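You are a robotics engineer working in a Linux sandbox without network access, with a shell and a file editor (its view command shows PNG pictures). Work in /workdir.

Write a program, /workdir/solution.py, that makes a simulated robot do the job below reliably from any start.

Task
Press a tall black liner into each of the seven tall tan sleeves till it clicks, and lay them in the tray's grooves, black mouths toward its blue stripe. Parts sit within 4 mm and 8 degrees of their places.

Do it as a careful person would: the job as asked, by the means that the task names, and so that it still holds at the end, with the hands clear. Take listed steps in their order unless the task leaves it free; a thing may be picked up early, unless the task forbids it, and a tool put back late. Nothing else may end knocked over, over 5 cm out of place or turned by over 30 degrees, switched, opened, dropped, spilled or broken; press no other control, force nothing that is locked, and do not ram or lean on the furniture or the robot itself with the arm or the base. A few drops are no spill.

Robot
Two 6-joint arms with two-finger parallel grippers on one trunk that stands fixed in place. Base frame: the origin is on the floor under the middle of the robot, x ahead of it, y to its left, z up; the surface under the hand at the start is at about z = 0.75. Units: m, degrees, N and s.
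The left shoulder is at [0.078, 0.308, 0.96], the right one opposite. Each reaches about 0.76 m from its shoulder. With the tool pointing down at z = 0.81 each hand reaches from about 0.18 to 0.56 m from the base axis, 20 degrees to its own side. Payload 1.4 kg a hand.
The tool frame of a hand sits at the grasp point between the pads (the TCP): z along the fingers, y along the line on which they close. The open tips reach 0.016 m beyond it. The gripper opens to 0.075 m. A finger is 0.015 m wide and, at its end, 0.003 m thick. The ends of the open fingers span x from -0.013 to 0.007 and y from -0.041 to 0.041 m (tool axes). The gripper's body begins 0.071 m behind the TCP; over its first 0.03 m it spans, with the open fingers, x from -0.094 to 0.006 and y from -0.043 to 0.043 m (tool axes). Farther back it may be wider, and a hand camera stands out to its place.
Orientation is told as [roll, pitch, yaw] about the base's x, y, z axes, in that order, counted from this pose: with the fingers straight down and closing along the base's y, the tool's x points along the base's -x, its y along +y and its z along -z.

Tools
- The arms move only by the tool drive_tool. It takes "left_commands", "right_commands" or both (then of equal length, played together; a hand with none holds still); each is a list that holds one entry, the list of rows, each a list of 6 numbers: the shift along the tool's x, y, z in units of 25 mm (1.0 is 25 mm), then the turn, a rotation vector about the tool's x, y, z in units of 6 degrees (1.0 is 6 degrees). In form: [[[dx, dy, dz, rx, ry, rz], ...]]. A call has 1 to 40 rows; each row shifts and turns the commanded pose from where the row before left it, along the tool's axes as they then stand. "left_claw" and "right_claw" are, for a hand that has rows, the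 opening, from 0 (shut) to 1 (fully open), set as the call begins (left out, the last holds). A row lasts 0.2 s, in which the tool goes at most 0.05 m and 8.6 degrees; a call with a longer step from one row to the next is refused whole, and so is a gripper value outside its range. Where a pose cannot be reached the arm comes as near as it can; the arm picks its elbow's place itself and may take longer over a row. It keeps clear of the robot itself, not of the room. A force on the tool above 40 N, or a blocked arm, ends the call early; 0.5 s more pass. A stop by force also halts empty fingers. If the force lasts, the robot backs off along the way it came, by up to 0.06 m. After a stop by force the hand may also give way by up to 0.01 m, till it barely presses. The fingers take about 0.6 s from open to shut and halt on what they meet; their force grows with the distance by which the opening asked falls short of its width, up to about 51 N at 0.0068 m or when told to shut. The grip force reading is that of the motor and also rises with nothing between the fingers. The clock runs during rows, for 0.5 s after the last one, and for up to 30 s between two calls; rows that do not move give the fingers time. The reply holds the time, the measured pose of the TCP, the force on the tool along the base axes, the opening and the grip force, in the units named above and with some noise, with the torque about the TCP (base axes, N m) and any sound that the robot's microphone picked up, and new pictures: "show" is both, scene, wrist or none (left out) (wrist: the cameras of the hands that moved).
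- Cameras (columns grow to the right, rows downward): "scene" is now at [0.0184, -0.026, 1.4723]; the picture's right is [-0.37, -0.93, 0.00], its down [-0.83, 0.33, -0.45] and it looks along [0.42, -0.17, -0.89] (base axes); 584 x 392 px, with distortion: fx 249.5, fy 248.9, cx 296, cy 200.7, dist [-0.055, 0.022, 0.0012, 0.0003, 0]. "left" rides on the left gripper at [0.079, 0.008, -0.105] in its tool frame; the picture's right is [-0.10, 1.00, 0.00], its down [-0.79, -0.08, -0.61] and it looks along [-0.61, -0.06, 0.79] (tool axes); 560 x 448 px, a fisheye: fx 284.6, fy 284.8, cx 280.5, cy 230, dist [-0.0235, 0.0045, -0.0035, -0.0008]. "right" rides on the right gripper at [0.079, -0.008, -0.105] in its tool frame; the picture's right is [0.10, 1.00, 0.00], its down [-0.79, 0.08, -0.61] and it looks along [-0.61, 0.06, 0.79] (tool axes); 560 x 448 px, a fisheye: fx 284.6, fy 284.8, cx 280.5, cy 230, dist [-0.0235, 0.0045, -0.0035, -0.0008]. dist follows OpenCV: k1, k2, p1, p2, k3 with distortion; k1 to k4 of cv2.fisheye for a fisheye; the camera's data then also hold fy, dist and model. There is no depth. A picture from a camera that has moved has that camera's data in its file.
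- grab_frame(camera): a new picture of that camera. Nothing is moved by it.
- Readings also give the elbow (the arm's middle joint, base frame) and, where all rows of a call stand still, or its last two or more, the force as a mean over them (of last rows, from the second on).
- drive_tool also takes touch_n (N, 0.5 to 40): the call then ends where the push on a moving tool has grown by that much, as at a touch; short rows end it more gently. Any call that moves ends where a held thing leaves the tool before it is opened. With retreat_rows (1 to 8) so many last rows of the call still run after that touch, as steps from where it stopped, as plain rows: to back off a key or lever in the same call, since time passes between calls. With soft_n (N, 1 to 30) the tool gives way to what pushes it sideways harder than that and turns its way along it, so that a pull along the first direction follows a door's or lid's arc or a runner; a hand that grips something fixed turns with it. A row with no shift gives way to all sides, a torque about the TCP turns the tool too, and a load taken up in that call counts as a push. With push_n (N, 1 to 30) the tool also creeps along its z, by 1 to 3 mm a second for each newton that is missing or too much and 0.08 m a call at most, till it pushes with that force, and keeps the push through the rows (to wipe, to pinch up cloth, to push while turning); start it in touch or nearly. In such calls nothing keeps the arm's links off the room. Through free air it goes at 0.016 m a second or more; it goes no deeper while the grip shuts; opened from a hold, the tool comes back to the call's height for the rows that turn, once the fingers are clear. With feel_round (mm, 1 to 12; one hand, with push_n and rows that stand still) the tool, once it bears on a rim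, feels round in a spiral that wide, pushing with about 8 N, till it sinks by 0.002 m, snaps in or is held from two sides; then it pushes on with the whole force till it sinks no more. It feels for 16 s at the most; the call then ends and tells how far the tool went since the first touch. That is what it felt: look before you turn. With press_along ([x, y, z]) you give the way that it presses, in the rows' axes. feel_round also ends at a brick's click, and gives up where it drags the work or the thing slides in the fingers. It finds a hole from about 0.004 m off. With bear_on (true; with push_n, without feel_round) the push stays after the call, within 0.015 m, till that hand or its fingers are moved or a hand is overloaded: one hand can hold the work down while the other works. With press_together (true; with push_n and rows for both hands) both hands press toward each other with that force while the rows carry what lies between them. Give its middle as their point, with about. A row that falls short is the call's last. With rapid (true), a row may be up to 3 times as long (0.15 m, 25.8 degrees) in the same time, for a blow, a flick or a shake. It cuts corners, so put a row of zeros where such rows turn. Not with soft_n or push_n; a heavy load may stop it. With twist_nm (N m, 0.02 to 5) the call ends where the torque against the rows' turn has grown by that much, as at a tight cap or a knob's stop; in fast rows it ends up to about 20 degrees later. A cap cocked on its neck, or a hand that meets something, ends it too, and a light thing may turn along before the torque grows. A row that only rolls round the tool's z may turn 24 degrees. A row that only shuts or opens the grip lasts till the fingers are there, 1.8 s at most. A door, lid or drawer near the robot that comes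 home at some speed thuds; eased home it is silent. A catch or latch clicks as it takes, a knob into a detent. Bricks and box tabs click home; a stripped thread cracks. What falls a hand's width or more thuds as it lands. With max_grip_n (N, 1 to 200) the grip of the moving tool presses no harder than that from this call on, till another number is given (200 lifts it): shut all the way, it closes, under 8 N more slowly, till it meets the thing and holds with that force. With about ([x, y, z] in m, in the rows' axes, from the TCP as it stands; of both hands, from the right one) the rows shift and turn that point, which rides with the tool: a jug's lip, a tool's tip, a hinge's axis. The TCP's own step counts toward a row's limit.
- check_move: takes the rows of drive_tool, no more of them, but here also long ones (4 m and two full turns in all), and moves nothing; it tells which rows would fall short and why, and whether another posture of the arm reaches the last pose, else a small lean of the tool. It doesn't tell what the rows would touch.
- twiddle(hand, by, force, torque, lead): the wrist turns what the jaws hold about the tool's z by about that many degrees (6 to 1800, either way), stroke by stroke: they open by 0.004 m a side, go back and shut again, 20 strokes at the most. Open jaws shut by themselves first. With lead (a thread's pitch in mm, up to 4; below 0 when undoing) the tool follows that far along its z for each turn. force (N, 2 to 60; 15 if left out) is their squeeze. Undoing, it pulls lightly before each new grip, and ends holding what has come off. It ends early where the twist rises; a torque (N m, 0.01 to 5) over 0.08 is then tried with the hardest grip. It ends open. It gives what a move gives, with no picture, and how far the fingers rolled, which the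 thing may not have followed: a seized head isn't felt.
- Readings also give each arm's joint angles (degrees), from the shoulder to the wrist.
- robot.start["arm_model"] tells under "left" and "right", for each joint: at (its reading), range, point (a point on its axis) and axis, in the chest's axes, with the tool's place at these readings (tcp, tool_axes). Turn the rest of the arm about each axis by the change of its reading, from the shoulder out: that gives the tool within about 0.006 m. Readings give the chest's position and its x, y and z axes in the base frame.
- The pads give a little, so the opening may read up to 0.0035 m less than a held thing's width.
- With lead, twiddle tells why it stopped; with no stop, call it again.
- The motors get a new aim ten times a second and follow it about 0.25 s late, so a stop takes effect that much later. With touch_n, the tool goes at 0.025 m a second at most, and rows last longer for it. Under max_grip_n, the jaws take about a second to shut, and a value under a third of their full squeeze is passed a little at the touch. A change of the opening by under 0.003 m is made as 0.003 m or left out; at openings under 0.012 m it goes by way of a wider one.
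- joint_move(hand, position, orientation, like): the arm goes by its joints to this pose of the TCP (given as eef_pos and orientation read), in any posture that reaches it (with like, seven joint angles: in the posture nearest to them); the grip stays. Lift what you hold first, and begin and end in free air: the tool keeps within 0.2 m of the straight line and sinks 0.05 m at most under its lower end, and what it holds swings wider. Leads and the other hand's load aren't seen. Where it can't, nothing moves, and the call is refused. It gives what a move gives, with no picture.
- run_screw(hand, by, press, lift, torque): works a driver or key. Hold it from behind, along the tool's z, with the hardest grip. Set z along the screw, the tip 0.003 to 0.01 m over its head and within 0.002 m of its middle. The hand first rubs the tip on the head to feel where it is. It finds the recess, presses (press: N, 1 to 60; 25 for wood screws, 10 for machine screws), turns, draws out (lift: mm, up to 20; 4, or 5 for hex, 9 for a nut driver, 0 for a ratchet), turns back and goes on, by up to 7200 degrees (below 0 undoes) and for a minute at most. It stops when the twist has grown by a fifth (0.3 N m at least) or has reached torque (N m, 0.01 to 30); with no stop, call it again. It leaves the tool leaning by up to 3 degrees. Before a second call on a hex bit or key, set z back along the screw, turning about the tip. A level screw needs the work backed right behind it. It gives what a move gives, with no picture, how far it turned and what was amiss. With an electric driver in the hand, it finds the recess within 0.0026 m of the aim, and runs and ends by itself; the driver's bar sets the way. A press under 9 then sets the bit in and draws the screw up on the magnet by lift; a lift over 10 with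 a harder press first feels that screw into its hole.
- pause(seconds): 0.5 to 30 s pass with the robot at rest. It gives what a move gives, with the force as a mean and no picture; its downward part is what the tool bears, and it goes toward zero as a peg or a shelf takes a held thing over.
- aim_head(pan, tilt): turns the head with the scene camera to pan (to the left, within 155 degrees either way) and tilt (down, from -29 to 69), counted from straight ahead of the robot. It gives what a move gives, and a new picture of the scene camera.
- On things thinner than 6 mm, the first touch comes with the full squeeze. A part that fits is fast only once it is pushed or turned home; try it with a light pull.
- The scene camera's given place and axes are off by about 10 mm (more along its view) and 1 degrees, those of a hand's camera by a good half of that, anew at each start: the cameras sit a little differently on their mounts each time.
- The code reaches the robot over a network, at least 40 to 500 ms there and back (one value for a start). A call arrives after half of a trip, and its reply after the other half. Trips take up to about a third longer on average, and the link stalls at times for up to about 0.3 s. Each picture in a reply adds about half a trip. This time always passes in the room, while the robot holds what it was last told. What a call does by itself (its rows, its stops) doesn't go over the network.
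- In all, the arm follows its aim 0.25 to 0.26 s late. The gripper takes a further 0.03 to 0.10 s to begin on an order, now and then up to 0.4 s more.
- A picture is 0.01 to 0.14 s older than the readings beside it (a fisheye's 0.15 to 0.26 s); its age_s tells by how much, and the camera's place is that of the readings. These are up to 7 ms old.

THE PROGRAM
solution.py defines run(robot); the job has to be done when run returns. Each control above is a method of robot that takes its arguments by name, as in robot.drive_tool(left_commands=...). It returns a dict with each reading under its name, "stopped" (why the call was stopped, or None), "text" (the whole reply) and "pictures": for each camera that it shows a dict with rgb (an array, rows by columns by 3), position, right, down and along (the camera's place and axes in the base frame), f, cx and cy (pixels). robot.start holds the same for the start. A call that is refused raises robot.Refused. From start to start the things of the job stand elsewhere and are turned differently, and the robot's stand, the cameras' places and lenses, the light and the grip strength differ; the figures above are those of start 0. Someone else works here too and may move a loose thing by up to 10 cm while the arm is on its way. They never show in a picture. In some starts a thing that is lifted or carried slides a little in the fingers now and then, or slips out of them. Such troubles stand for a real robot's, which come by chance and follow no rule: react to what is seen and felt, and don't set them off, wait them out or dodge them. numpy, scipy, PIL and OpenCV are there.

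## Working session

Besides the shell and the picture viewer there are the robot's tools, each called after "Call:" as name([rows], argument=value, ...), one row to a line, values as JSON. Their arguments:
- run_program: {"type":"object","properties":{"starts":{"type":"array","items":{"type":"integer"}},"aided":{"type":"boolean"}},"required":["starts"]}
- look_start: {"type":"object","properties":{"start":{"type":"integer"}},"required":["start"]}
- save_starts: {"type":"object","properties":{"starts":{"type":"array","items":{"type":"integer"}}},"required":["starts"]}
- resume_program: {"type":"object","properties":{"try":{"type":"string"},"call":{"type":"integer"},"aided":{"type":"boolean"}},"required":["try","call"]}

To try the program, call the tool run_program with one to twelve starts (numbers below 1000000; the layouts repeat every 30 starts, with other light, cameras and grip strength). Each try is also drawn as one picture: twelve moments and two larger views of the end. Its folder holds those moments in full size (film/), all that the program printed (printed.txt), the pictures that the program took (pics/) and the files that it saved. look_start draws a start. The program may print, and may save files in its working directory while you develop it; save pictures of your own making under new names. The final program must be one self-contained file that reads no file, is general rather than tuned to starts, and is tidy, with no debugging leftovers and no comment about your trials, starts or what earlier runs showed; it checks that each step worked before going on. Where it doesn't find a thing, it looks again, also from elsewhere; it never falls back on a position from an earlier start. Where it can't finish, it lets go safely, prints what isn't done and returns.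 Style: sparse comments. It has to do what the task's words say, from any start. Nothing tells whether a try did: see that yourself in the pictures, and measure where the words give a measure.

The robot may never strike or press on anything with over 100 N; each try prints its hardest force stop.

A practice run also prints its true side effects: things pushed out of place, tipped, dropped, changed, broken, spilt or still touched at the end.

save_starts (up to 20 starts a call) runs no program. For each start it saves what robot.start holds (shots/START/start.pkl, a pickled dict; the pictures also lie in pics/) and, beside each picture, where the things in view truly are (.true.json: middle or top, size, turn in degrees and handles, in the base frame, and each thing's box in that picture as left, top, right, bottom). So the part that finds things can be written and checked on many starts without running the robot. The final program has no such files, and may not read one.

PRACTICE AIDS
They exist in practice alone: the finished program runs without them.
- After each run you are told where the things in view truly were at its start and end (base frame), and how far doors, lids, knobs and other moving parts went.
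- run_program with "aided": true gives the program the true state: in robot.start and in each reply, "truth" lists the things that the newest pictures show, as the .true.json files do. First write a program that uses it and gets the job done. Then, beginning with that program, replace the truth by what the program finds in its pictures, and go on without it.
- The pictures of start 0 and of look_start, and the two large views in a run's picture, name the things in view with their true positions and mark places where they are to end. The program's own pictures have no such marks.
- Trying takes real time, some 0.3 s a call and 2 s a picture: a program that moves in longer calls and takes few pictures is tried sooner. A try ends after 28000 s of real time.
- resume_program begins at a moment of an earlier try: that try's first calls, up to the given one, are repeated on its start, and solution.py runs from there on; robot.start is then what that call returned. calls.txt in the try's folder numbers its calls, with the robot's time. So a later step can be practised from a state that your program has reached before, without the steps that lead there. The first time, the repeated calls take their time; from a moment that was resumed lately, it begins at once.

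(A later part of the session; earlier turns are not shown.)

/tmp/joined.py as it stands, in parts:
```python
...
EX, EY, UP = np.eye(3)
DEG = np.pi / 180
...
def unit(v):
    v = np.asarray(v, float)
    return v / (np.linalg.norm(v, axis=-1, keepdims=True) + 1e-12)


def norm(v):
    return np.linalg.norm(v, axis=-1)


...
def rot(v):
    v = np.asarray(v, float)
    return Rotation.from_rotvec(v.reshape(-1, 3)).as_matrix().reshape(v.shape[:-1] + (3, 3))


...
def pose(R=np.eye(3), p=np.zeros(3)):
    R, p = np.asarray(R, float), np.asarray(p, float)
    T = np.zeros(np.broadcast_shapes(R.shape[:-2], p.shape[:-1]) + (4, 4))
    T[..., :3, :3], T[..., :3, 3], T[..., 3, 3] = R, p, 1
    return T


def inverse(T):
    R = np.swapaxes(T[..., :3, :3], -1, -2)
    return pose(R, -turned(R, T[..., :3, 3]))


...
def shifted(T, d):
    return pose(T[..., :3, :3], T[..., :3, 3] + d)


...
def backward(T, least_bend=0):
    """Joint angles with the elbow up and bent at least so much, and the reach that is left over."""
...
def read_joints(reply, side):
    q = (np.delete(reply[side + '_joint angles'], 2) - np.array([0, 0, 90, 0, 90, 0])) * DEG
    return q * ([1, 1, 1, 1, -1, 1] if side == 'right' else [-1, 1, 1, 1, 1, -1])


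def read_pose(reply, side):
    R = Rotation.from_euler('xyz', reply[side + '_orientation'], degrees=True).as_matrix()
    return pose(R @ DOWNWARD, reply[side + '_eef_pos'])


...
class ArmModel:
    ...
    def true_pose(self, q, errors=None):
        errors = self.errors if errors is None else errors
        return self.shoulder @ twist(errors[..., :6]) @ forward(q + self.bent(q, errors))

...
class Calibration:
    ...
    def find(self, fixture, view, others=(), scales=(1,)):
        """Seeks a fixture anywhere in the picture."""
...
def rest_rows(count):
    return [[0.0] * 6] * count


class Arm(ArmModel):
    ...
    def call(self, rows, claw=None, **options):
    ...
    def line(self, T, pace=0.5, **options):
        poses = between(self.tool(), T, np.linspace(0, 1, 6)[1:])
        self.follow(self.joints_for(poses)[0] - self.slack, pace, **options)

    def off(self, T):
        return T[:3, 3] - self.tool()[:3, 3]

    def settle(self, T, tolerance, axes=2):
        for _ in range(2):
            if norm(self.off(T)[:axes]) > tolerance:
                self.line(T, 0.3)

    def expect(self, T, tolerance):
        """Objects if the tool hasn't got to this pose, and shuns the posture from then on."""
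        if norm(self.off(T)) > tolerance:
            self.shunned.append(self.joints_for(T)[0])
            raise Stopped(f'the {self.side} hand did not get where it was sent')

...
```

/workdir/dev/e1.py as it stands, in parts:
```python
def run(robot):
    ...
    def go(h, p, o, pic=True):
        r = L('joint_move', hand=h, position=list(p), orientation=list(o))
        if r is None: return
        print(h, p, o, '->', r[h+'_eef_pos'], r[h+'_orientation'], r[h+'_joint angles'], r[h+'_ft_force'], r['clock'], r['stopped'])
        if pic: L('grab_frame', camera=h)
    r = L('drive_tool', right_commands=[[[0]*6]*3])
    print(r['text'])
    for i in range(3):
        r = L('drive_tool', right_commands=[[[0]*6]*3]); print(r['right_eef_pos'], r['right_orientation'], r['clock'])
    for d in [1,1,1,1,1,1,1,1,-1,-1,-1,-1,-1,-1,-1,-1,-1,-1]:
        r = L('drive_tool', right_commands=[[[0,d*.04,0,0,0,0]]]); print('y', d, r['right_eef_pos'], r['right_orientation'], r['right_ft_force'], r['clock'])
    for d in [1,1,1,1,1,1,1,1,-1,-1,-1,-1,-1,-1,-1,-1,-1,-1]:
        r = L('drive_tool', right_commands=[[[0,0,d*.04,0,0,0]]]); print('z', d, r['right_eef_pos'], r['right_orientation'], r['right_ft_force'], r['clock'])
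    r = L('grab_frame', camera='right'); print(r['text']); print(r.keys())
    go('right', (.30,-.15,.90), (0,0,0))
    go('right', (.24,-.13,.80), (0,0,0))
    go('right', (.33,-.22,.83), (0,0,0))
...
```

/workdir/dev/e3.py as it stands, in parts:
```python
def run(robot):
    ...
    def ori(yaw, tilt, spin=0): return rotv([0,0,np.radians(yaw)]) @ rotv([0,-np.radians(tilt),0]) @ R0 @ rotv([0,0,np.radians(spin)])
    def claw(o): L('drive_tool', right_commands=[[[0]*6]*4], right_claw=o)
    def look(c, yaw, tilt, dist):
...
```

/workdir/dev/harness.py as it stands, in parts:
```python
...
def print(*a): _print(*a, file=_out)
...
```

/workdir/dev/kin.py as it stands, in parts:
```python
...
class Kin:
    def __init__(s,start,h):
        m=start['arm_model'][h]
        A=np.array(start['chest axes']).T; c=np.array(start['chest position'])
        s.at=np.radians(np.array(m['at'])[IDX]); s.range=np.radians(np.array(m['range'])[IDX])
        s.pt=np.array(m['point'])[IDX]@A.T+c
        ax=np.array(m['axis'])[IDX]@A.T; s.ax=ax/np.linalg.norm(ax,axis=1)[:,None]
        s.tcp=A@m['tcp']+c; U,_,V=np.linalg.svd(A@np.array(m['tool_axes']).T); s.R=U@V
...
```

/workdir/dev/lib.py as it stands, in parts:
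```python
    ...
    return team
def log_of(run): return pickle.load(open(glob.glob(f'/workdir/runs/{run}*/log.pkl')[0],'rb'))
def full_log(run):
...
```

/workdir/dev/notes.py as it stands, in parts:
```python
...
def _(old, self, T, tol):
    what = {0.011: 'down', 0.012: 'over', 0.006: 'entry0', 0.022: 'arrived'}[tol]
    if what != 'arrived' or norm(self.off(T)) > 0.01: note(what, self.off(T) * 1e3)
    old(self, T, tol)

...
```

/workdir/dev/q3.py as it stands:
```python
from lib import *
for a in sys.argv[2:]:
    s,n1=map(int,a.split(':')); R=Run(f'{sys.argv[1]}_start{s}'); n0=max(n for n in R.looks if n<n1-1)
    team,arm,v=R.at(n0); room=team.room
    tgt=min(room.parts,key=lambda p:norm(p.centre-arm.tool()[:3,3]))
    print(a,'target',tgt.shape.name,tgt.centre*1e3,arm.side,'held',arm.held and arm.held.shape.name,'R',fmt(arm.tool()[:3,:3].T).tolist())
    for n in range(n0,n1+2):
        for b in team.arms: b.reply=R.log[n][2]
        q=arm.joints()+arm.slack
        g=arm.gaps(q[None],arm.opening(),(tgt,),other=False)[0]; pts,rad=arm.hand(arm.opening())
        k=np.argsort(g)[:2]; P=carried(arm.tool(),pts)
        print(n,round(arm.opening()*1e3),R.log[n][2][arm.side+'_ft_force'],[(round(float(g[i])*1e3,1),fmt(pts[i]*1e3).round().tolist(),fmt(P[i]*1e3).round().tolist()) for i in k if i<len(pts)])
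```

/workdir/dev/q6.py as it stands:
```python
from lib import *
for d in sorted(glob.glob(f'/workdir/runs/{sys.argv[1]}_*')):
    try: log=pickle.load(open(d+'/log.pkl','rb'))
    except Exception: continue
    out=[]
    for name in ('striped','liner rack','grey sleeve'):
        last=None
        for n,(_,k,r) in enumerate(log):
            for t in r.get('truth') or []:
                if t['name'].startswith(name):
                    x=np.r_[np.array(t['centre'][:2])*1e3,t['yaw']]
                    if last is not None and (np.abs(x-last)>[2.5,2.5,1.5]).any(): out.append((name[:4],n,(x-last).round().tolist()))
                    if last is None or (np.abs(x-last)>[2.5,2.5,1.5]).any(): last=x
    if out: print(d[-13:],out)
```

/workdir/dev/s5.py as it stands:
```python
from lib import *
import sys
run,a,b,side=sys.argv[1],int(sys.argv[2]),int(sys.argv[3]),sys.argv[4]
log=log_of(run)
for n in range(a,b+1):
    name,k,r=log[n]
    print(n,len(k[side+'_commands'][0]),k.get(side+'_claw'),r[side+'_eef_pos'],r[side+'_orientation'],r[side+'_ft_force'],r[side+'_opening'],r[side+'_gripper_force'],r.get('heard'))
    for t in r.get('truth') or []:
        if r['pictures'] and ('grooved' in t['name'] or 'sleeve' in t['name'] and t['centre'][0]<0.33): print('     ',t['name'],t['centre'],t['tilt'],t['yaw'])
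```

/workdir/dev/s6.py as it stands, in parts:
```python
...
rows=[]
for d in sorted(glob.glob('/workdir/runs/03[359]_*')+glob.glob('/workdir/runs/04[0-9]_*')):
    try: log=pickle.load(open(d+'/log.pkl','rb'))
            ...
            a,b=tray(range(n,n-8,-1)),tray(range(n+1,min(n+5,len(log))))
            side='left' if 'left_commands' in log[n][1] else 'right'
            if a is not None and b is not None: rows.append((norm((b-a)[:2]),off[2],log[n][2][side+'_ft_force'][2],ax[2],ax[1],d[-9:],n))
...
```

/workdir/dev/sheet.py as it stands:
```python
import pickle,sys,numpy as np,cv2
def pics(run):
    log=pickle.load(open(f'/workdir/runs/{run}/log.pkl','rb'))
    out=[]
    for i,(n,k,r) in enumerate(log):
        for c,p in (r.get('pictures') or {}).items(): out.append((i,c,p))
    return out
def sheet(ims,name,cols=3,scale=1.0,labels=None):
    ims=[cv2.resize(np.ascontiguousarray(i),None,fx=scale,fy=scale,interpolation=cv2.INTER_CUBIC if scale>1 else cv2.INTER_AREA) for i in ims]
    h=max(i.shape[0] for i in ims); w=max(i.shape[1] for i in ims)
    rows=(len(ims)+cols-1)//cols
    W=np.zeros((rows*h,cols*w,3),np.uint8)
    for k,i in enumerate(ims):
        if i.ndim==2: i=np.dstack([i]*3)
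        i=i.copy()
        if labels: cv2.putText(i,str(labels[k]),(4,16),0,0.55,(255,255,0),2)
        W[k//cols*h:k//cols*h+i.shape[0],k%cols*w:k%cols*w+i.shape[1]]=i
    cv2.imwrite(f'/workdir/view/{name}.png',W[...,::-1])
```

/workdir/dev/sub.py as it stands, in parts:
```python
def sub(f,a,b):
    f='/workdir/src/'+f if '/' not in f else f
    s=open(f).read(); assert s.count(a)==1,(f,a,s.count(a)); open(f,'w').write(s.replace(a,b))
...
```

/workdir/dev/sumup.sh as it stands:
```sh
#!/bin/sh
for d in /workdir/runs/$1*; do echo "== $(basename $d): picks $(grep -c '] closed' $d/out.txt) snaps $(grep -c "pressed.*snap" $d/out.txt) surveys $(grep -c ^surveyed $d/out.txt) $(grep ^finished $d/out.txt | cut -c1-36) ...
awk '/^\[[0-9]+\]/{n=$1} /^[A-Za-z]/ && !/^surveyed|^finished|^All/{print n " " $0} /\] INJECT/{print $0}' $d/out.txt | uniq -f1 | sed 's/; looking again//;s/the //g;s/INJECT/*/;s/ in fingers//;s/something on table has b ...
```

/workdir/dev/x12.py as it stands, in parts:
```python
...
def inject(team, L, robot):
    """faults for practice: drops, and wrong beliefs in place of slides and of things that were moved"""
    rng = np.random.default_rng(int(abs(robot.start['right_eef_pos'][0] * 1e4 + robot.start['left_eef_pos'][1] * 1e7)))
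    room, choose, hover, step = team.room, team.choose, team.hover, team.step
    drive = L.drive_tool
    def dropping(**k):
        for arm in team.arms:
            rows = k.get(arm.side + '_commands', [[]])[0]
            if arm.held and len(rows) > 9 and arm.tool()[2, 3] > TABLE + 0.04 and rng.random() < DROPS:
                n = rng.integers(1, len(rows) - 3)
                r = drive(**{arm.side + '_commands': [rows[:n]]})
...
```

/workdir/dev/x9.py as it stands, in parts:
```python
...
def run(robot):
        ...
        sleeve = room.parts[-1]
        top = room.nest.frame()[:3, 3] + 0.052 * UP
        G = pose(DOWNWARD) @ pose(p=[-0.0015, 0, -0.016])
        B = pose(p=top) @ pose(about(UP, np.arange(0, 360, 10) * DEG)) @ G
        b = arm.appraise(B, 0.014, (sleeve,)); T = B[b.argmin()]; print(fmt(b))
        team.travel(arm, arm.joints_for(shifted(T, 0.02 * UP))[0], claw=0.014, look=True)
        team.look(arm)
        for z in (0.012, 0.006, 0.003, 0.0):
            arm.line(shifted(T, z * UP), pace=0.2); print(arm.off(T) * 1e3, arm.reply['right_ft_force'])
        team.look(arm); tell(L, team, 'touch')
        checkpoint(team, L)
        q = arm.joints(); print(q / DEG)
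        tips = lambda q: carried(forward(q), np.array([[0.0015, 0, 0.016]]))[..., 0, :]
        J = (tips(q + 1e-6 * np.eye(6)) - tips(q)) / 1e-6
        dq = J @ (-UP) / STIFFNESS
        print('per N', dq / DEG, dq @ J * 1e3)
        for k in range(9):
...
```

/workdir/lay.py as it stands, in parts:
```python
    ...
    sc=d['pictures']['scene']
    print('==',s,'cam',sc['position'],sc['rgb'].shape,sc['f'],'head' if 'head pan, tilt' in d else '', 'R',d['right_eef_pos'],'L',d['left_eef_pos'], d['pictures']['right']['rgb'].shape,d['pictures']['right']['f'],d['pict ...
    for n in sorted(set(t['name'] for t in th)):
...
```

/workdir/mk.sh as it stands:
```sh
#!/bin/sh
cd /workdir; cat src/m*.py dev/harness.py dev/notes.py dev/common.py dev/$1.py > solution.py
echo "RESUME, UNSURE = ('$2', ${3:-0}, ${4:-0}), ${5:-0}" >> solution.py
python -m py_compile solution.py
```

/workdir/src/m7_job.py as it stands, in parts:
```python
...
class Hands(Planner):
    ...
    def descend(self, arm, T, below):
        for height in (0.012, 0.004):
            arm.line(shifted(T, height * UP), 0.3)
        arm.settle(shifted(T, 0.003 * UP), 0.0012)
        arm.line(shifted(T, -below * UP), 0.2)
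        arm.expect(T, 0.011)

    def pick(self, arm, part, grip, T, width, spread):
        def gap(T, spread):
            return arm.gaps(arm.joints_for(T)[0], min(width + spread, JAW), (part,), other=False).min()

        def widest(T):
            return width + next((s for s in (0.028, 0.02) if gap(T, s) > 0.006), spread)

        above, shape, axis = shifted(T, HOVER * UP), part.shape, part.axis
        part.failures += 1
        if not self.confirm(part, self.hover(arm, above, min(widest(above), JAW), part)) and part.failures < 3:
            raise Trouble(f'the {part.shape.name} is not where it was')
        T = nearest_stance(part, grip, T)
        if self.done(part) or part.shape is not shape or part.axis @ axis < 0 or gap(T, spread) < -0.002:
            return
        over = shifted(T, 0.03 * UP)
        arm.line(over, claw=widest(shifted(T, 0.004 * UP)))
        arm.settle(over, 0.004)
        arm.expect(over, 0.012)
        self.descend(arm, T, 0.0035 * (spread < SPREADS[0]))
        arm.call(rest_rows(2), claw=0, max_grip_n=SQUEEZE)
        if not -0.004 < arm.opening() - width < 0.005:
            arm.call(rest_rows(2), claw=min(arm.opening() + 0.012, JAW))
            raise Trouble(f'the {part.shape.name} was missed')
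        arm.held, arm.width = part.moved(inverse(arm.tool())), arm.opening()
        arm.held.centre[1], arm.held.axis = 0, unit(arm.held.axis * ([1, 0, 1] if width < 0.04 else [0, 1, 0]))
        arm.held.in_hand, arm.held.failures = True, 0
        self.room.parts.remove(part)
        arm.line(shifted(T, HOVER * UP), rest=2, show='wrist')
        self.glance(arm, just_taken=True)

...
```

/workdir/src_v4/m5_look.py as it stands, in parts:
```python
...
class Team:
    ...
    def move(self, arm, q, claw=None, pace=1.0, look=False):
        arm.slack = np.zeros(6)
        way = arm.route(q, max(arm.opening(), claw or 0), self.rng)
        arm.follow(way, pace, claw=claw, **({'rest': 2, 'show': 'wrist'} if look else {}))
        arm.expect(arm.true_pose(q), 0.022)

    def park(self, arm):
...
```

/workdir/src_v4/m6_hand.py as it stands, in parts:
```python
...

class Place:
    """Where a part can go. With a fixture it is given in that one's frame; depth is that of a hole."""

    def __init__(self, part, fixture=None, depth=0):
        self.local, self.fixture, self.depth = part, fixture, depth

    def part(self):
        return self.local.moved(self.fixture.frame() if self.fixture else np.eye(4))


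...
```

Call:
run_program(starts=[6013,6015,6001,6011], aided=true)

```text
start 6013: the program ran to its end; ended at 1610 s after 691 calls; force stops 0; side effects: none; picture: runs/041_start6013/film.png
truly, at the start (base frame, m): striped grooved tray middle [0.362, -0.037, 0.756], turned 92.0 degrees; tall tan sleeve middle [0.582, 0.18, 0.783], turned -93.0 degrees; tall tan sleeve middle [0.582, 0.126, 0.783], turned -93.0 degrees; tall tan sleeve middle [0.575, 0.073, 0.783], turned -93.0 degrees; tall tan sleeve middle [0.575, 0.019, 0.783], turned -93.0 degrees; tall tan sleeve middle [0.498, 0.024, 0.783], turned -93.0 degrees; tall tan sleeve middle [0.51, 0.167, 0.766], turned -84.0 degrees; tall tan sleeve middle [0.506, 0.103, 0.766], turned -99.0 degrees; tall black liner middle [0.639, -0.378, 0.761], turned 174.0 degrees; tall black liner middle [0.431, -0.39, 0.761], turned 0.0 degrees; tall black liner middle [0.461, -0.467, 0.761], turned -162.0 degrees; tall black liner middle [0.661, -0.086, 0.761], turned -20.0 degrees; tall black liner middle [0.478, -0.195, 0.76], turned -13.0 degrees; tall black liner middle [0.667, -0.242, 0.761], turned -80.0 degrees; tall black liner middle [0.391, -0.292, 0.761], turned 14.0 degrees; liner rack middle [0.54, -0.275, 0.758], turned -90.0 degrees
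truly, at the end (base frame, m): striped grooved tray middle [0.358, -0.038, 0.756], turned 91.0 degrees; tall tan sleeve middle [0.36, -0.082, 0.766], turned -89.0 degrees; tall tan sleeve middle [0.359, -0.038, 0.766], turned 91.0 degrees; tall tan sleeve middle [0.361, -0.126, 0.766], turned -89.0 degrees; tall tan sleeve middle [0.361, -0.17, 0.766], turned -89.0 degrees; tall tan sleeve middle [0.356, 0.094, 0.766], turned -89.0 degrees; tall tan sleeve middle [0.357, 0.006, 0.766], turned 91.0 degrees; tall tan sleeve middle [0.357, 0.049, 0.766], turned 91.0 degrees; tall black liner middle [0.366, -0.126, 0.766], turned 91.0 degrees; tall black liner middle [0.361, 0.094, 0.766], turned -89.0 degrees; tall black liner middle [0.366, -0.17, 0.766], turned 91.0 degrees; tall black liner middle [0.364, -0.082, 0.766], turned 91.0 degrees; tall black liner middle [0.362, 0.006, 0.766], turned 91.0 degrees; tall black liner middle [0.363, -0.038, 0.766], turned 91.0 degrees; tall black liner middle [0.361, 0.049, 0.766], turned -89.0 degrees; green hose plug middle [0.335, -0.524, 0.756], turned -178.0 degrees

start 6015: the program ran to its end; ended at 1672 s after 739 calls; force stops 0; side effects: none; picture: runs/041_start6015/film.png
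truly, at the start (base frame, m): striped grooved tray middle [0.288, -0.086, 0.756], turned -101.0 degrees; tall tan sleeve middle [0.58, 0.231, 0.783], turned -97.0 degrees; tall tan sleeve middle [0.577, 0.177, 0.783], turned -97.0 degrees; tall tan sleeve middle [0.567, 0.124, 0.783], turned -97.0 degrees; tall tan sleeve middle [0.563, 0.07, 0.783], turned -97.0 degrees; tall tan sleeve middle [0.486, 0.08, 0.783], turned -97.0 degrees; tall tan sleeve middle [0.507, 0.222, 0.766], turned -88.0 degrees; tall tan sleeve middle [0.499, 0.158, 0.766], turned -103.0 degrees; tall black liner middle [0.604, -0.009, 0.761], turned 20.0 degrees; tall black liner middle [0.543, -0.032, 0.761], turned 87.0 degrees; tall black liner middle [0.5, -0.1, 0.761], turned 173.0 degrees; tall black liner middle [0.415, -0.124, 0.761], turned -137.0 degrees; tall black liner middle [0.408, -0.048, 0.761], turned 154.0 degrees; tall black liner middle [0.544, -0.394, 0.761], turned 116.0 degrees; tall black liner middle [0.613, -0.225, 0.761], turned -77.0 degrees; liner rack middle [0.49, -0.225, 0.758], turned -90.0 degrees
truly, at the end (base frame, m): striped grooved tray middle [0.287, -0.089, 0.756], turned -101.0 degrees; tall tan sleeve middle [0.288, -0.089, 0.766], turned 78.0 degrees; tall tan sleeve middle [0.296, -0.045, 0.766], turned 79.0 degrees; tall tan sleeve middle [0.314, 0.041, 0.766], turned 79.0 degrees; tall tan sleeve middle [0.264, -0.219, 0.766], turned 79.0 degrees; tall tan sleeve middle [0.27, -0.176, 0.766], turned 74.0 degrees; tall tan sleeve middle [0.278, -0.132, 0.766], turned -101.0 degrees; tall tan sleeve middle [0.304, -0.002, 0.766], turned 79.0 degrees; tall black liner middle [0.26, -0.218, 0.766], turned 79.0 degrees; tall black liner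 middle [0.266, -0.175, 0.766], turned 79.0 degrees; tall black liner middle [0.274, -0.132, 0.766], turned 79.0 degrees; tall black liner middle [0.3, -0.001, 0.766], turned -101.0 degrees; tall black liner middle [0.291, -0.044, 0.766], turned 79.0 degrees; tall black liner middle [0.309, 0.041, 0.766], turned -101.0 degrees; tall black liner middle [0.283, -0.089, 0.766], turned -101.0 degrees; green hose plug middle [0.285, -0.474, 0.756], turned -178.0 degrees

start 6001: the program ran to its end; ended at 1527 s after 681 calls; force stops 0; side effects: none; picture: runs/041_start6001/film.png
truly, at the start (base frame, m): striped grooved tray middle [0.284, -0.041, 0.756], turned -87.0 degrees; tall tan sleeve middle [0.496, 0.133, 0.783], turned -87.0 degrees; tall tan sleeve middle [0.502, 0.079, 0.783], turned -87.0 degrees; tall tan sleeve middle [0.5, 0.025, 0.783], turned -87.0 degrees; tall tan sleeve middle [0.506, -0.029, 0.783], turned -87.0 degrees; tall tan sleeve middle [0.428, -0.032, 0.783], turned -87.0 degrees; tall tan sleeve middle [0.425, 0.112, 0.766], turned -78.0 degrees; tall tan sleeve middle [0.428, 0.047, 0.766], turned -93.0 degrees; tall black liner middle [0.493, -0.476, 0.761], turned -33.0 degrees; tall black liner middle [0.523, -0.178, 0.761], turned 51.0 degrees; tall black liner middle [0.31, -0.458, 0.761], turned -110.0 degrees; tall black liner middle [0.54, -0.383, 0.761], turned 94.0 degrees; tall black liner middle [0.241, -0.256, 0.761], turned -6.0 degrees; tall black liner middle [0.381, -0.494, 0.761], turned 70.0 degrees; tall black liner middle [0.319, -0.322, 0.761], turned -105.0 degrees; green hose plug middle [0.235, -0.574, 0.756], turned -178.0 degrees
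truly, at the end (base frame, m): striped grooved tray middle [0.282, -0.048, 0.756], turned -87.0 degrees; tall tan sleeve middle [0.282, -0.048, 0.766], turned 93.0 degrees; tall tan sleeve middle [0.282, -0.003, 0.766], turned 93.0 degrees; tall tan sleeve middle [0.28, 0.039, 0.766], turned 93.0 degrees; tall tan sleeve middle [0.289, -0.18, 0.766], turned -87.0 degrees; tall tan sleeve middle [0.277, 0.083, 0.766], turned 93.0 degrees; tall tan sleeve middle [0.285, -0.091, 0.766], turned -87.0 degrees; tall tan sleeve middle [0.287, -0.135, 0.766], turned 93.0 degrees; tall black liner middle [0.272, 0.083, 0.766], turned -87.0 degrees; tall black liner middle [0.275, 0.039, 0.766], turned 93.0 degrees; tall black liner middle [0.284, -0.18, 0.766], turned -87.0 degrees; tall black liner middle [0.278, -0.048, 0.766], turned -87.0 degrees; tall black liner middle [0.282, -0.136, 0.766], turned -87.0 degrees; tall black liner middle [0.277, -0.004, 0.766], turned 93.0 degrees; tall black liner middle [0.28, -0.092, 0.766], turned 93.0 degrees; green hose plug middle [0.235, -0.574, 0.756], turned -178.0 degrees

start 6011: the program ran to its end; ended at 1631 s after 665 calls; force stops 0; side effects: none; picture: runs/041_start6011/film.png
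truly, at the start (base frame, m): striped grooved tray middle [0.256, 0.001, 0.756], turned 79.0 degrees; tall tan sleeve middle [0.508, 0.243, 0.783], turned -88.0 degrees; tall tan sleeve middle [0.512, 0.189, 0.783], turned -88.0 degrees; tall tan sleeve middle [0.51, 0.135, 0.783], turned -88.0 degrees; tall tan sleeve middle [0.515, 0.081, 0.783], turned -88.0 degrees; tall tan sleeve middle [0.437, 0.08, 0.783], turned -88.0 degrees; tall tan sleeve middle [0.437, 0.223, 0.766], turned -79.0 degrees; tall tan sleeve middle [0.439, 0.159, 0.766], turned -94.0 degrees; tall black liner middle [0.524, -0.01, 0.761], turned -157.0 degrees; tall black liner middle [0.299, -0.324, 0.761], turned -180.0 degrees; tall black liner middle [0.421, 0.015, 0.761], turned 159.0 degrees; tall black liner middle [0.446, -0.369, 0.761], turned -157.0 degrees; tall black liner middle [0.537, -0.173, 0.761], turned -120.0 degrees; tall black liner middle [0.372, -0.048, 0.761], turned 110.0 degrees; tall black liner middle [0.236, -0.255, 0.761], turned -146.0 degrees; liner rack middle [0.44, -0.225, 0.758], turned -90.0 degrees
truly, at the end (base frame, m): striped grooved tray middle [0.256, 0.003, 0.756], turned 79.0 degrees; tall tan sleeve middle [0.237, -0.082, 0.766], turned -101.0 degrees; tall tan sleeve middle [0.28, 0.133, 0.766], turned 79.0 degrees; tall tan sleeve middle [0.246, -0.04, 0.766], turned -101.0 degrees; tall tan sleeve middle [0.254, 0.004, 0.766], turned -101.0 degrees; tall tan sleeve middle [0.23, -0.126, 0.766], turned -101.0 degrees; tall tan sleeve middle [0.263, 0.046, 0.766], turned 79.0 degrees; tall tan sleeve middle [0.27, 0.091, 0.766], turned 79.0 degrees; tall black liner middle [0.259, 0.003, 0.766], turned -101.0 degrees; tall black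 liner middle [0.284, 0.132, 0.766], turned -101.0 degrees; tall black liner middle [0.267, 0.045, 0.766], turned -101.0 degrees; tall black liner middle [0.241, -0.083, 0.766], turned -101.0 degrees; tall black liner middle [0.251, -0.041, 0.766], turned -101.0 degrees; tall black liner middle [0.235, -0.127, 0.766], turned -101.0 degrees; tall black liner middle [0.274, 0.09, 0.766], turned -101.0 degrees; green hose plug middle [0.235, -0.474, 0.756], turned -178.0 degrees
```

```bash
cd /workdir; cat src/m*.py > solution.py; cd dev; sh sumup.sh 041; OMP_NUM_THREADS=1 python q6.py 041
```

```text
== 041_start6001: picks 31 snaps 7 surveys 1 finished 7 calls 681 clock 1527.4 cp
[267] case slid;
== 041_start6011: picks 29 snaps 7 surveys 1 finished 7 calls 665 clock 1631.0 cp
[457] sleeve slid;[512] liner slid;
== 041_start6013: picks 29 snaps 6 surveys 3 finished 7 calls 691 clock 1609.5 cp
[186] left hand SHORT;[513] right arm was stopped: stopped in row 3 (right hand): ;[567] right hand SHORT;[583] liner slid;[637] case slid;
== 041_start6015: picks 33 snaps 7 surveys 2 finished 7 calls 739 clock 1671.5 cp
[50] liner slid;[58] liner did not stay where it was put;[105] case slid;
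041_start6001 [('stri', 468, [-1.0, -4.0, 0.0]), ('stri', 670, [-1.0, -3.0, 0.0])]
041_start6013 [('stri', 114, [0.0, -3.0, 0.0]), ('stri', 183, [0.0, 4.0, 0.0]), ('stri', 540, [-1.0, -3.0, 0.0]), ('stri', 569, [-3.0, 1.0, -1.0]), ('line', 566, [11.0, -4.0, -3.0])]
041_start6015 [('stri', 216, [-1.0, -4.0, 0.0])]
```

```bash
cd /workdir; cmp solution.py /tmp/solution_040.py && echo "solution.py is the clean build of run 040"; cd runs; sed -n '/\[17[0-9]\] fetch/,/^surveyed/p' 041_start6013/out.txt | cut -c1-200 | head -32; echo ......; sed -n '/--- step at call 50[0-9]/,/--- step at call 52[0-9]/p' 041_start6013/out.txt | cut -c1-260 | head -16; echo ......; sed -n '/\[55[0-9]\] fetch/,/^surveyed/p' 041_start6013/out.txt | cut -c1-220 | head -30
```

```text
solution.py is the clean build of run 040
......
--- step at call 507 clock 1195.4 cpu 52
[508] look right {0: 91, 1: 54, 2: 26} [0.08, -0.01, -0.03, -0.08, -0.04, -0.08] 
[508] confirmed case [0.78, 0.89] [0.06, 0.17, 0.92] 0.97 1.63
[513] down [-4.03, -2.21, -2.43]
the right arm was stopped: stopped in row 3 (right hand): the arm was blocked (hand on something outside); the commanded pose is now the measured one
--- step at call 526 clock 1226.7 cpu 52
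......
```

```bash
cd /workdir/runs; f=041_start6013/out.txt; a=$(grep -n "did not get where" $f | head -1 | cut -d: -f1); sed -n "$((a-16)),$((a+1))p" $f | cut -c1-200; echo ......;  a=$(grep -n "did not get where" $f | sed -n 2p | cut -d: -f1); sed -n "$((a-22)),$((a+1))p" $f | cut -c1-200; cd ../dev; OMP_NUM_THREADS=1 python s5.py 041_start6013 509 526 right | cut -c1-150
```

```text
--- step at call 176 clock 465.3 cpu 24
[176] deliver tray [349.3, 52.92, 771.0] [1.0, 0.05, 0.0] [-28.89, 68.79, -36.1, 76.48, -21.47, -25.91]
[178] look left {0: 171, 1: 92} [-0.08, 0.0, 0.03, 0.06, -0.04, 0.15] 
[178] held 1.0 [0.71, 1.0] [8.7, 0.15, 17.69] [-0.87, -0.01, -0.5] 3.1
[179] look left {0: 178, 1: 76} [-0.12, -0.01, 0.02, 0.07, -0.04, 0.14] 
[179] held 1.0 [0.71, 1.0] [8.7, 0.15, 17.69] [-0.87, -0.01, -0.5] 3.5
[182] down [0.03, -0.04, 0.38]
[185] look left {1: 112, 0: 188} [0.03, 0.05, 0.01, -0.1, 0.02, 0.02] 
[185] confirmed case [0.88, 1.0] [0.96, -0.25, 0.25] 3.5 3.9
      truth sleeve [0.357, 0.096, 0.766] tilt 90 yaw -88.0
      truth sleeve [0.358, 0.052, 0.766] tilt 90 yaw 92.0
      truth  liner [0.361, 0.097, 0.766] tilt 90 yaw -88.0
      truth  liner [0.363, 0.052, 0.766] tilt 90 yaw -88.0
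--- step at call 185 clock 485.0 cpu 25
[185] fetch right sleeve [498.38, 174.13, 765.79] [-0.99, -0.12, 0.02] grip [-0.71, -0.0, -0.71] [9.76, 0.0, 26.25] 0.02 [52.0, 69.87, -41.24, 23.52, -27.05, 41.63]
[186] arrived [-1.53, 0.67, -27.17]
the left hand did not get where it was sent; looking again
[188] look right {0: 181, 1: 136, 2: 32} [-0.14, -0.04, -0.04, -0.02, -0.06, 0.06] 
......
[544] over [0.09, -1.05, -0.68]
[547] down [0.73, 0.28, 0.09]
[548] closed 22.9
[549] look right {} [0.0, 0.0, 0.0, 0.0, 0.0, 0.0] 
[549] held 0.73 [0.55, 1.0] [-12.09, -0.18, 24.57] [0.71, 0.0, -0.71] 3.1
      truth sleeve [0.509, 0.167, 0.807] tilt 90 yaw -85.0
--- step at call 549 clock 1271.7 cpu 54
[549] deliver nest [521.7, -82.22, 787.0] [0.0, 0.0, 1.0] [42.15, 57.93, -14.06, 38.93, -45.69, -98.64]
[551] look right {0: 64, 1: 142, 2: 24} [0.2, -0.05, 0.02, 0.14, 0.14, 0.13] 
[551] held 1.0 [0.55, 1.0] [-12.09, -0.18, 24.57] [0.71, 0.0, -0.71] 3.76
[552] look right {0: 59, 1: 142, 2: 25} [0.17, -0.05, 0.03, 0.12, 0.11, 0.07] 
[552] held 1.0 [0.55, 1.0] [-12.09, -0.18, 24.57] [0.71, 0.0, -0.71] 4.43
[553] entry0 [-0.22, 0.12, -0.54]
[557] entered True [0.17, 0.64, -6.82]
[560] look right {0: 48, 1: 142, 2: 26} [0.08, 0.04, 0.06, 0.09, 0.04, 0.06] 
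[560] confirmed sleeve [0.6, 1.0] [0.38, 0.03, -0.01] 0.3 0.64
--- step at call 560 clock 1300.0 cpu 55
[560] fetch right liner [472.47, -188.22, 760.7] [-0.03, 1.0, 0.04] grip [-1.0, -0.0, -0.0] [15.0, 0.0, 8.5] 0.02 [25.62, 33.5, 33.99, -9.1, -12.57, -66.09]
[561] look right {0: 64, 1: 74, 2: 17} [0.21, -0.04, 0.02, -0.1, 0.07, -0.01] 
[561] confirmed liner [0.97, 0.66] [0.16, -0.26, -0.0] 0.38 0.01
[562] over [0.06, 1.95, 1.15]
[567] down [-22.61, -3.63, -15.69]
the right hand did not get where it was sent; looking again
[569] look right {2: 29, 1: 142} [-0.05, -0.01, -0.04, -0.15, -0.02, 0.05] changed
509 2 0.18666666666666668 [0.5315, -0.0889, 0.853] [-0.2, -20.0, 27.7] [-0.6, 0.3, -0.7] 0.0139 0.0 None
510 1 None [0.5316, -0.0886, 0.8506] [-0.1, -20.1, 27.4] [0.3, 0.2, -0.3] 0.0139 0.1 None
511 2 None [0.5311, -0.0896, 0.8399] [-1.1, -20.2, 27.7] [3.0, 1.4, 0.5] 0.0139 0.1 None
512 1 None [0.5329, -0.0886, 0.8404] [-0.1, -20.2, 27.5] [-8.4, -3.3, -0.3] 0.0139 0.1 None
513 2 None [0.5363, -0.0865, 0.8387] [-0.4, -21.3, 27.6] [5.2, 2.8, 3.5] 0.0139 0.0 None
514 3 None [0.5355, -0.0859, 0.8373] [-0.4, -21.3, 27.5] [-3.1, -1.4, 5.3] 0.0139 0.4 None
515 3 None [0.5359, -0.0859, 0.8366] [-0.5, -21.4, 27.5] [0.7, -1.0, 8.8] 0.0139 0.3 None
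516 3 None [0.538, -0.0865, 0.8353] [-0.4, -21.7, 27.4] [-8.1, -2.7, 13.0] 0.0139 0.6 None
517 3 None [0.5423, -0.0835, 0.8349] [-0.4, -23.0, 27.5] [1.0, 0.6, 15.2] 0.0139 0.1 None
518 3 None [0.543, -0.082, 0.8337] [-0.4, -23.1, 27.4] [-0.8, -0.4, 20.8] 0.0139 0.3 None
519 3 None [0.5428, -0.0823, 0.8328] [-0.3, -22.9, 27.4] [-2.0, -0.8, 22.0] 0.0139 0.4 None
520 3 None [0.5413, -0.0822, 0.8314] [-0.3, -22.6, 27.4] [-3.6, -1.3, 23.7] 0.0139 0.6 None
521 3 None [0.5417, -0.0829, 0.8308] [-0.2, -22.6, 27.3] [0.0, -0.2, 25.5] 0.0139 0.3 None
522 3 None [0.5414, -0.0829, 0.8305] [-0.2, -22.7, 27.3] [-0.8, -0.2, 26.4] 0.0139 0.4 None
523 3 None [0.5406, -0.0831, 0.8283] [-0.2, -22.2, 27.3] [-3.1, -2.5, 26.8] 0.0139 0.3 None
524 3 None [0.5401, -0.0834, 0.8255] [-0.1, -22.1, 27.2] [-1.8, -0.7, 28.3] 0.0139 0.5 None
525 3 None [0.5452, -0.0807, 0.8368] [0.0, -23.9, 27.2] [2.4, 0.3, 4.1] 0.0139 0.0 snap
526 3 None [0.5387, -0.0849, 0.8503] [0.1, -21.9, 27.1] [0.4, 0.3, -0.6] 0.0139 0.0 None
```

```bash
cd /workdir/dev; OMP_NUM_THREADS=1 python - <<'E'
from lib import *
log=log_of('041_start6013')
for n in (185,186):
    name,k,r=log[n]
    print(n,len(k['left_commands'][0]),r['left_eef_pos'],(read_joints(r,'left')/DEG).round(1), r['text'][r['text'].find('head pan'):][:600].replace('\n',' | '))
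for n in range(561,569):
    name,k,r=log[n]
    print(n,len(k['right_commands'][0]),k.get('right_claw'),r['right_eef_pos'],r['right_orientation'],(read_joints(r,'right')/DEG).round(1),r['right_ft_force'], r['text'][r['text'].find('head pan')+28:][:200].replace('\n',' | '))
E
OMP_NUM_THREADS=1 python q3.py 041 6013:563 | cut -c1-250
```

```text
185 4 [0.3796, 0.0335, 0.8153] [-28.9  65.6 -40.   80.3 -21.5 -26.2] ]
186 20 [0.2696, 0.3952, 1.078] [22.2 -7.6 -2.  86.   3.5 -1.8] ]
561 17 0.6266666666666667 [0.4701, -0.1868, 0.8184] [-33.5, -2.7, 89.2] [ 25.5  25.5  32.5   0.3 -12.1 -66.4] [1.0, 1.1, -1.2]  [0.2648, 0.3955, 1.0529] | left_orientation: [-0.1, -16.4, 25.6] | left_ft_force: [-0.1, 0.3, 0.0] | left_mean force: [-0.16, 0.1, 0.07] | left_moment: [-0.02, -0.01, -0.02] | left_opening: 0.0482 | left_gripper
562 2 0.3466666666666667 [0.4709, -0.1909, 0.8019] [-33.6, -1.9, 87.4] [ 25.4  28.7  32.6  -2.4 -13.6 -65.2] [1.9, 1.7, -1.5]  [0.2648, 0.3955, 1.0529] | left_orientation: [-0.1, -16.4, 25.6] | left_ft_force: [0.3, 0.6, 0.0] | left_moment: [0.02, 0.01, -0.01] | left_opening: 0.0482 | left_gripper_force: 0.0 | left_joint angles: [-25.1, 
563 3 None [0.4731, -0.1886, 0.7886] [-34.0, -2.4, 87.7] [ 25.5  31.2  33.   -6.  -13.3 -65.2] [-3.7, -0.8, 2.4]  [0.2648, 0.3955, 1.0529] | left_orientation: [-0.1, -16.4, 25.6] | left_ft_force: [0.9, 1.2, -1.0] | left_moment: [0.0, -0.02, -0.02] | left_opening: 0.0482 | left_gripper_force: 0.1 | left_joint angles: [-25.1,
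564 2 None [0.4731, -0.1875, 0.7878] [-34.8, -2.1, 87.9] [ 25.9  31.5  33.5  -7.3 -14.  -65.4] [-4.8, -1.3, 9.3]  [0.2648, 0.3955, 1.0529] | left_orientation: [-0.1, -16.4, 25.6] | left_ft_force: [-0.7, -0.7, -0.6] | left_moment: [0.0, -0.01, 0.0] | left_opening: 0.0482 | left_gripper_force: 0.0 | left_joint angles: [-25.1,
565 2 None [0.476, -0.188, 0.7882] [-35.8, -2.2, 87.7] [ 25.8  31.7  33.7  -8.6 -14.3 -65.5] [-3.9, -0.7, 12.2]  [0.2648, 0.3955, 1.0529] | left_orientation: [-0.1, -16.4, 25.6] | left_ft_force: [-1.7, 0.5, -0.6] | left_moment: [0.02, 0.0, -0.03] | left_opening: 0.0482 | left_gripper_force: 0.1 | left_joint angles: [-25.1,
566 2 None [0.4965, -0.1865, 0.7903] [-39.3, -2.9, 87.3] [ 25.1  34.   31.7 -12.5 -15.1 -66.3] [-0.9, 0.6, 8.6]  [0.2648, 0.3955, 1.0529] | left_orientation: [-0.1, -16.4, 25.6] | left_ft_force: [-0.5, -0.3, 0.1] | left_moment: [0.04, 0.02, -0.01] | left_opening: 0.0482 | left_gripper_force: 0.1 | left_joint angles: [-25.1
567 7 None [0.4935, -0.1856, 0.7889] [-39.6, -3.3, 88.0] [ 25.2  33.7  33.  -14.1 -14.6 -66.5] [3.4, -0.9, 10.0]  [0.2648, 0.3955, 1.0529] | left_orientation: [-0.1, -16.4, 25.6] | left_ft_force: [0.1, -0.7, 0.3] | left_moment: [0.03, -0.02, -0.02] | left_opening: 0.0482 | left_gripper_force: 0.0 | left_joint angles: [-25.1
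568 4 None [0.4506, -0.1915, 0.7779] [-25.3, -1.3, 89.8] [ 25.   31.   31.3   3.9  -9.4 -66.5] [0.4, 0.9, -0.2]  [0.2648, 0.3955, 1.0529] | left_orientation: [-0.1, -16.4, 25.6] | left_ft_force: [0.0, -0.9, -0.4] | left_moment: [-0.05, 0.02, -0.01] | left_opening: 0.0482 | left_gripper_force: 0.1 | left_joint angles: [-25.
6013:563 target liner [ 472.47 -188.22  760.7 ] right held None R [[0.04, -1.0, -0.05], [-0.84, -0.0, -0.54], [0.54, 0.06, -0.84]]
561 48 [1.0, 1.1, -1.2] [(38.5, [7.0, 24.0, 16.0], [452.0, -184.0, 792.0]), (39.0, [-4.0, 24.0, 16.0], [452.0, -174.0, 793.0])]
562 28 [1.9, 1.7, -1.5] [(24.4, [7.0, 14.0, 16.0], [461.0, -189.0, 781.0]), (24.6, [-4.0, 14.0, 16.0], [461.0, -178.0, 781.0])]
563 26 [-3.7, -0.8, 2.4] [(15.5, [7.0, -13.0, 16.0], [486.0, -187.0, 782.0]), (15.8, [7.0, 16.0, 16.0], [462.0, -186.0, 767.0])]
564 26 [-4.8, -1.3, 9.3] [(14.9, [7.0, 16.0, 16.0], [463.0, -185.0, 766.0]), (15.0, [7.0, -13.0, 16.0], [486.0, -186.0, 782.0])]
```

```bash
cd /workdir/dev; cat > s7.py <<'E'
from lib import *
import re
log=log_of('041_start6013')
T=inverse(pose(p=[0.06,0.3,0.96]))@read_pose(log[185][2],'left')
for i,row in enumerate(log[186][1]['left_commands'][0]):
    T=T@pose(rot(np.array(row[3:])*6*DEG),np.array(row[:3])*0.025)
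    if i%2: print((backward(T)[0]/DEG).round(1))
print('later',(read_joints(log[187][2],'left')/DEG).round(1),[ (j['range']) for j in log[0][2]['arm_model']['left']['joints']] if 'joints' in log[0][2]['arm_model']['left'] else log[0][2]['arm_model']['left'].keys())
rows=[];rolls=[]
for d in sorted(glob.glob('/workdir/runs/03[359]_*')+glob.glob('/workdir/runs/04[0-9]_*')):
    try: log=pickle.load(open(d+'/log.pkl','rb'))
    except Exception: continue
    m=None
    for l in open(d+'/out.txt'):
        if '] over' in l: m=int(l[1:l.index(']')])
        elif l.startswith('--- step'): m=None
        elif '] down' in l and m:
            n=int(l[1:l.index(']')]); off=np.array(eval(l[l.index('down')+5:]))
            side='left' if 'left_commands' in log[n][1] else 'right'
            P=lambda k: np.array(log[k][2][side+'_eef_pos'])*1e3
            e=off+P(n)-P(m+2)+[0,0,4]
            roll=abs(np.degrees(np.arcsin(read_pose(log[n][2],side)[2,1])))
            rows.append((norm(e),e[2],log[m+2][2][side+'_ft_force'][2],roll,log[n][2][side+'_ft_force'][2],norm(off),d[-9:],n))
a=np.array([r[:6] for r in rows]); print(len(a),np.percentile(a[:,0],[50,90,99,100]),np.percentile(a[:,1],[0,1,10,50,90,99]))
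for r in sorted(rows,reverse=True)[:8]: print(np.round(r[:6],1),r[6:])
print('rolled'); 
for r in sorted(rows,key=lambda r:-r[3])[:14]: print(np.round(r[:6],1),r[6:])
E
OMP_NUM_THREADS=1 python s7.py
```

```text
[-27.6  63.8 -38.5  80.1 -20.9 -25.5]
[-24.2  59.1 -35.6  79.8 -19.6 -23.9]
[-19.   51.6 -30.9  79.4 -17.5 -21.4]
[-12.2  41.8 -24.8  79.1 -14.7 -18.1]
[ -4.3  30.5 -17.8  78.8 -11.5 -14.2]
[  4.1  18.5 -10.3  78.5  -8.2 -10.2]
[12.1  6.9 -3.2 78.1 -4.9 -6.3]
[18.9 -3.   2.9 77.8 -2.1 -3. ]
[23.5 -9.6  7.  77.7 -0.2 -0.7]
[ 25.1 -12.    8.5  77.6   0.4   0.1]
later [ 25.2 -11.7   7.9  77.8  -0.5  -0.1] dict_keys(['at', 'range', 'point', 'axis', 'slides', 'tcp', 'tool_axes'])
703 [ 1.29  2.68  4.18 10.96] [-10.59  -2.83  -0.88   0.36   1.74   3.36]
[ 11.  -10.6   9.3  39.5  10.   27.8] ('start6013', 567)
[ 6.2 -5.6  0.1 10.7  0.1  1.9] ('start6015', 158)
[ 4.7  4.5  0.   2.7 -1.   2.2] ('start6001', 299)
[ 4.6  4.5  0.9  1.  -0.4  0.5] ('start6013', 123)
[ 4.5  4.2 -0.2  1.6  0.1  2.4] ('start6015', 430)
[ 4.5 -3.5 -1.3  1.3  0.7  0.8] ('start5009', 167)
[4.3 3.7 0.9 0.7 1.1 3.7] ('start4027', 240)
[ 4.2 -3.7  1.2  8.4 -0.5  1.2] ('start3002', 316)
rolled
[ 11.  -10.6   9.3  39.5  10.   27.8] ('start6013', 567)
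[ 2.9  2.7  0.7 32.9  8.2  1.9] ('start3013', 531)
[ 2.   1.1  1.3 25.3  0.6  1.3] ('start3010', 560)
[ 2.2  2.   1.1 24.8  2.   2.8] ('start6013', 473)
[ 0.5 -0.2  0.8 23.9  3.   2.1] ('start3013', 445)
[ 0.6  0.5 -1.7 20.7  2.9  2.4] ('start5007', 492)
[ 0.8  0.5  0.2 15.3  2.1  0.4] ('start3010', 454)
[ 1.   0.5  0.7 14.2  1.6  1.1] ('start3026', 610)
[ 2.2  1.1  0.5 12.4  0.6  2.4] ('start3029', 609)
[ 1.2  0.1  0.1 12.  -0.3  2. ] ('start5009', 605)
[ 1.9 -0.3 -0.5 11.6 -0.1  4.6] ('start3010', 250)
[ 3.4  3.2  1.1 11.4 -0.2  0.8] ('start3018', 323)
[ 6.2 -5.6  0.1 10.7  0.1  1.9] ('start6015', 158)
[ 0.8  0.1  0.3 10.7  2.5  0.6] ('start6015', 449)
```

```bash
cd /workdir/dev; cat > _e.py <<'E'
from sub import *
sub('m5_look.py','''        arm.expect(arm.true_pose(q), 0.022)
''','''        if norm(arm.off(arm.true_pose(q))) > 0.012:
            arm.call(rest_rows(4))
        arm.expect(arm.true_pose(q), 0.022)
''')
sub('m6_hand.py','''class Place:''','''def backed(T, distance):
    """A tool pose drawn back as steeply upward as the plane of the fingers allows."""
    return shifted(T, distance * unit(UP - T[2, 1] * T[:3, 1]))


class Place:''')
sub('m7_job.py','''            arm.line(shifted(T, height * UP), 0.3)
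        arm.settle(shifted(T, 0.003 * UP), 0.0012)
        arm.line(shifted(T, -below * UP), 0.2)
''','''            arm.line(backed(T, height), 0.3)
        arm.expect(backed(T, 0.004), 0.009)
        arm.settle(backed(T, 0.003), 0.0012)
        arm.line(backed(T, -below), 0.2)
''')
sub('m7_job.py','''        over = shifted(T, 0.03 * UP)
''','''        over = shifted(backed(T, 0.012), 0.018 * UP)
''')
sub('/workdir/dev/notes.py',"0.022: 'arrived'}[tol]\n    if what != 'arrived' or norm(self.off(T)) > 0.01:","0.022: 'arrived', 0.009: 'near'}[tol]\n    if what not in ('arrived', 'near') or norm(self.off(T)) > tol / 2:")
E
python _e.py; cd ..; awk 'length>120' src/m*.py; cd dev; OMP_NUM_THREADS=1 python q11.py 041 2>&1 | cut -c1-200 | head -20; OMP_NUM_THREADS=1 python q11.py 039 2>&1 | cut -c1-200 | head; cat q11.py | head -30
```

```text
6001 267 SLID case true in tool [-8.2  0.2 13.8] was [-6.5  0.3  9.4] belief [-3.9  0.1  9. ] dtilt -2 0
6011 457 SLID sleeve true in tool [-6.  -0.6 20. ] was [-3.5 -2.  18.3] belief [-6.  -0.  18.6] dtilt -4 -1
6011 512 SLID liner true in tool [-5.4 -0.7 20. ] was [-8.1  1.1 18. ] belief [-7.9  0.  17. ] dtilt -5 -1
6013 583 SLID liner true in tool [-7.6  0.7 14.3] was None belief [-6.9  0.  14.8] dtilt 0 None
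6013 637 SLID case true in tool [-12.1   0.   28.8] was None belief [-10.9   0.   26.5] dtilt 0 None
6013 640  case true in tool [-10.   -0.6  30.6] was [-12.1   0.   28.8] belief [-5.6  0.  31. ] dtilt 9 0
6015 50 SLID liner true in tool [-7.2 -2.2 14.6] was None belief [-8.1  0.  15.6] dtilt 1 None
6015 105 SLID case true in tool [-1.3 -0.4 11.5] was None belief [-3.1  0.   8.5] dtilt 0 None
4027 205 SLID sleeve true in tool [-1.  -0.2 19.7] was [-1.7 -0.5 21.3] belief [-1.6  0.1 19.4] dtilt 1 0
from lib import *
import re
for d in sorted(glob.glob(f'/workdir/runs/{sys.argv[1]}_*')):
    R=Run(d.split('/')[-1]); team=Job(Dummy(R.begin)); prev=None; txt=open(d+'/out.txt').read()
    for n in sorted(R.looks):
        side,dd=R.looks[n]; restore(team,dict(copy.deepcopy(dd),mat=None,clutter=[])); arm=getattr(team,side); arm.reply=R.log[n][2]
        if not arm.held: prev=None; continue
        try: W=R.to_true(team.room,n)
        except Exception: continue
        T=W@arm.tool(); name='liner' if arm.held.shape is LINER else 'tan'
        c=arm.held.moved(T).at(-.0015*(arm.held.shape is CASE))
        ts=[t for t in R.truth(n) if name in t['name'] and 'tall' in t['name']]
        if not ts: continue
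        t=min(ts,key=lambda t:norm(c-t['centre'])); p=carried(inverse(T),np.array([t['centre']]))[0]*1e3
        if norm(c-t['centre'])>.04: continue
        dt=t['tilt']-np.degrees(np.arccos(arm.held.moved(T).axis[2]))
        slid=bool(re.search(rf'\[{n}\] held.*\nthe \w+ (slid|is held)',txt))
        if slid or prev is not None and (norm(p-prev[0])>5.5 or abs(dt-prev[1])>7): print(d[-4:],n,'SLID'*slid,arm.held.shape.name,'true in tool',p.round(1),'was',prev and prev[0].round(1),'belief',(arm.held.centre*1e3).round(1),'dtilt',round(dt),prev and round(prev[1]))
        prev=p,dt
```

```bash
cd /workdir; ./mk.sh x10 none 0 0 0
```

```text
(no output)
```

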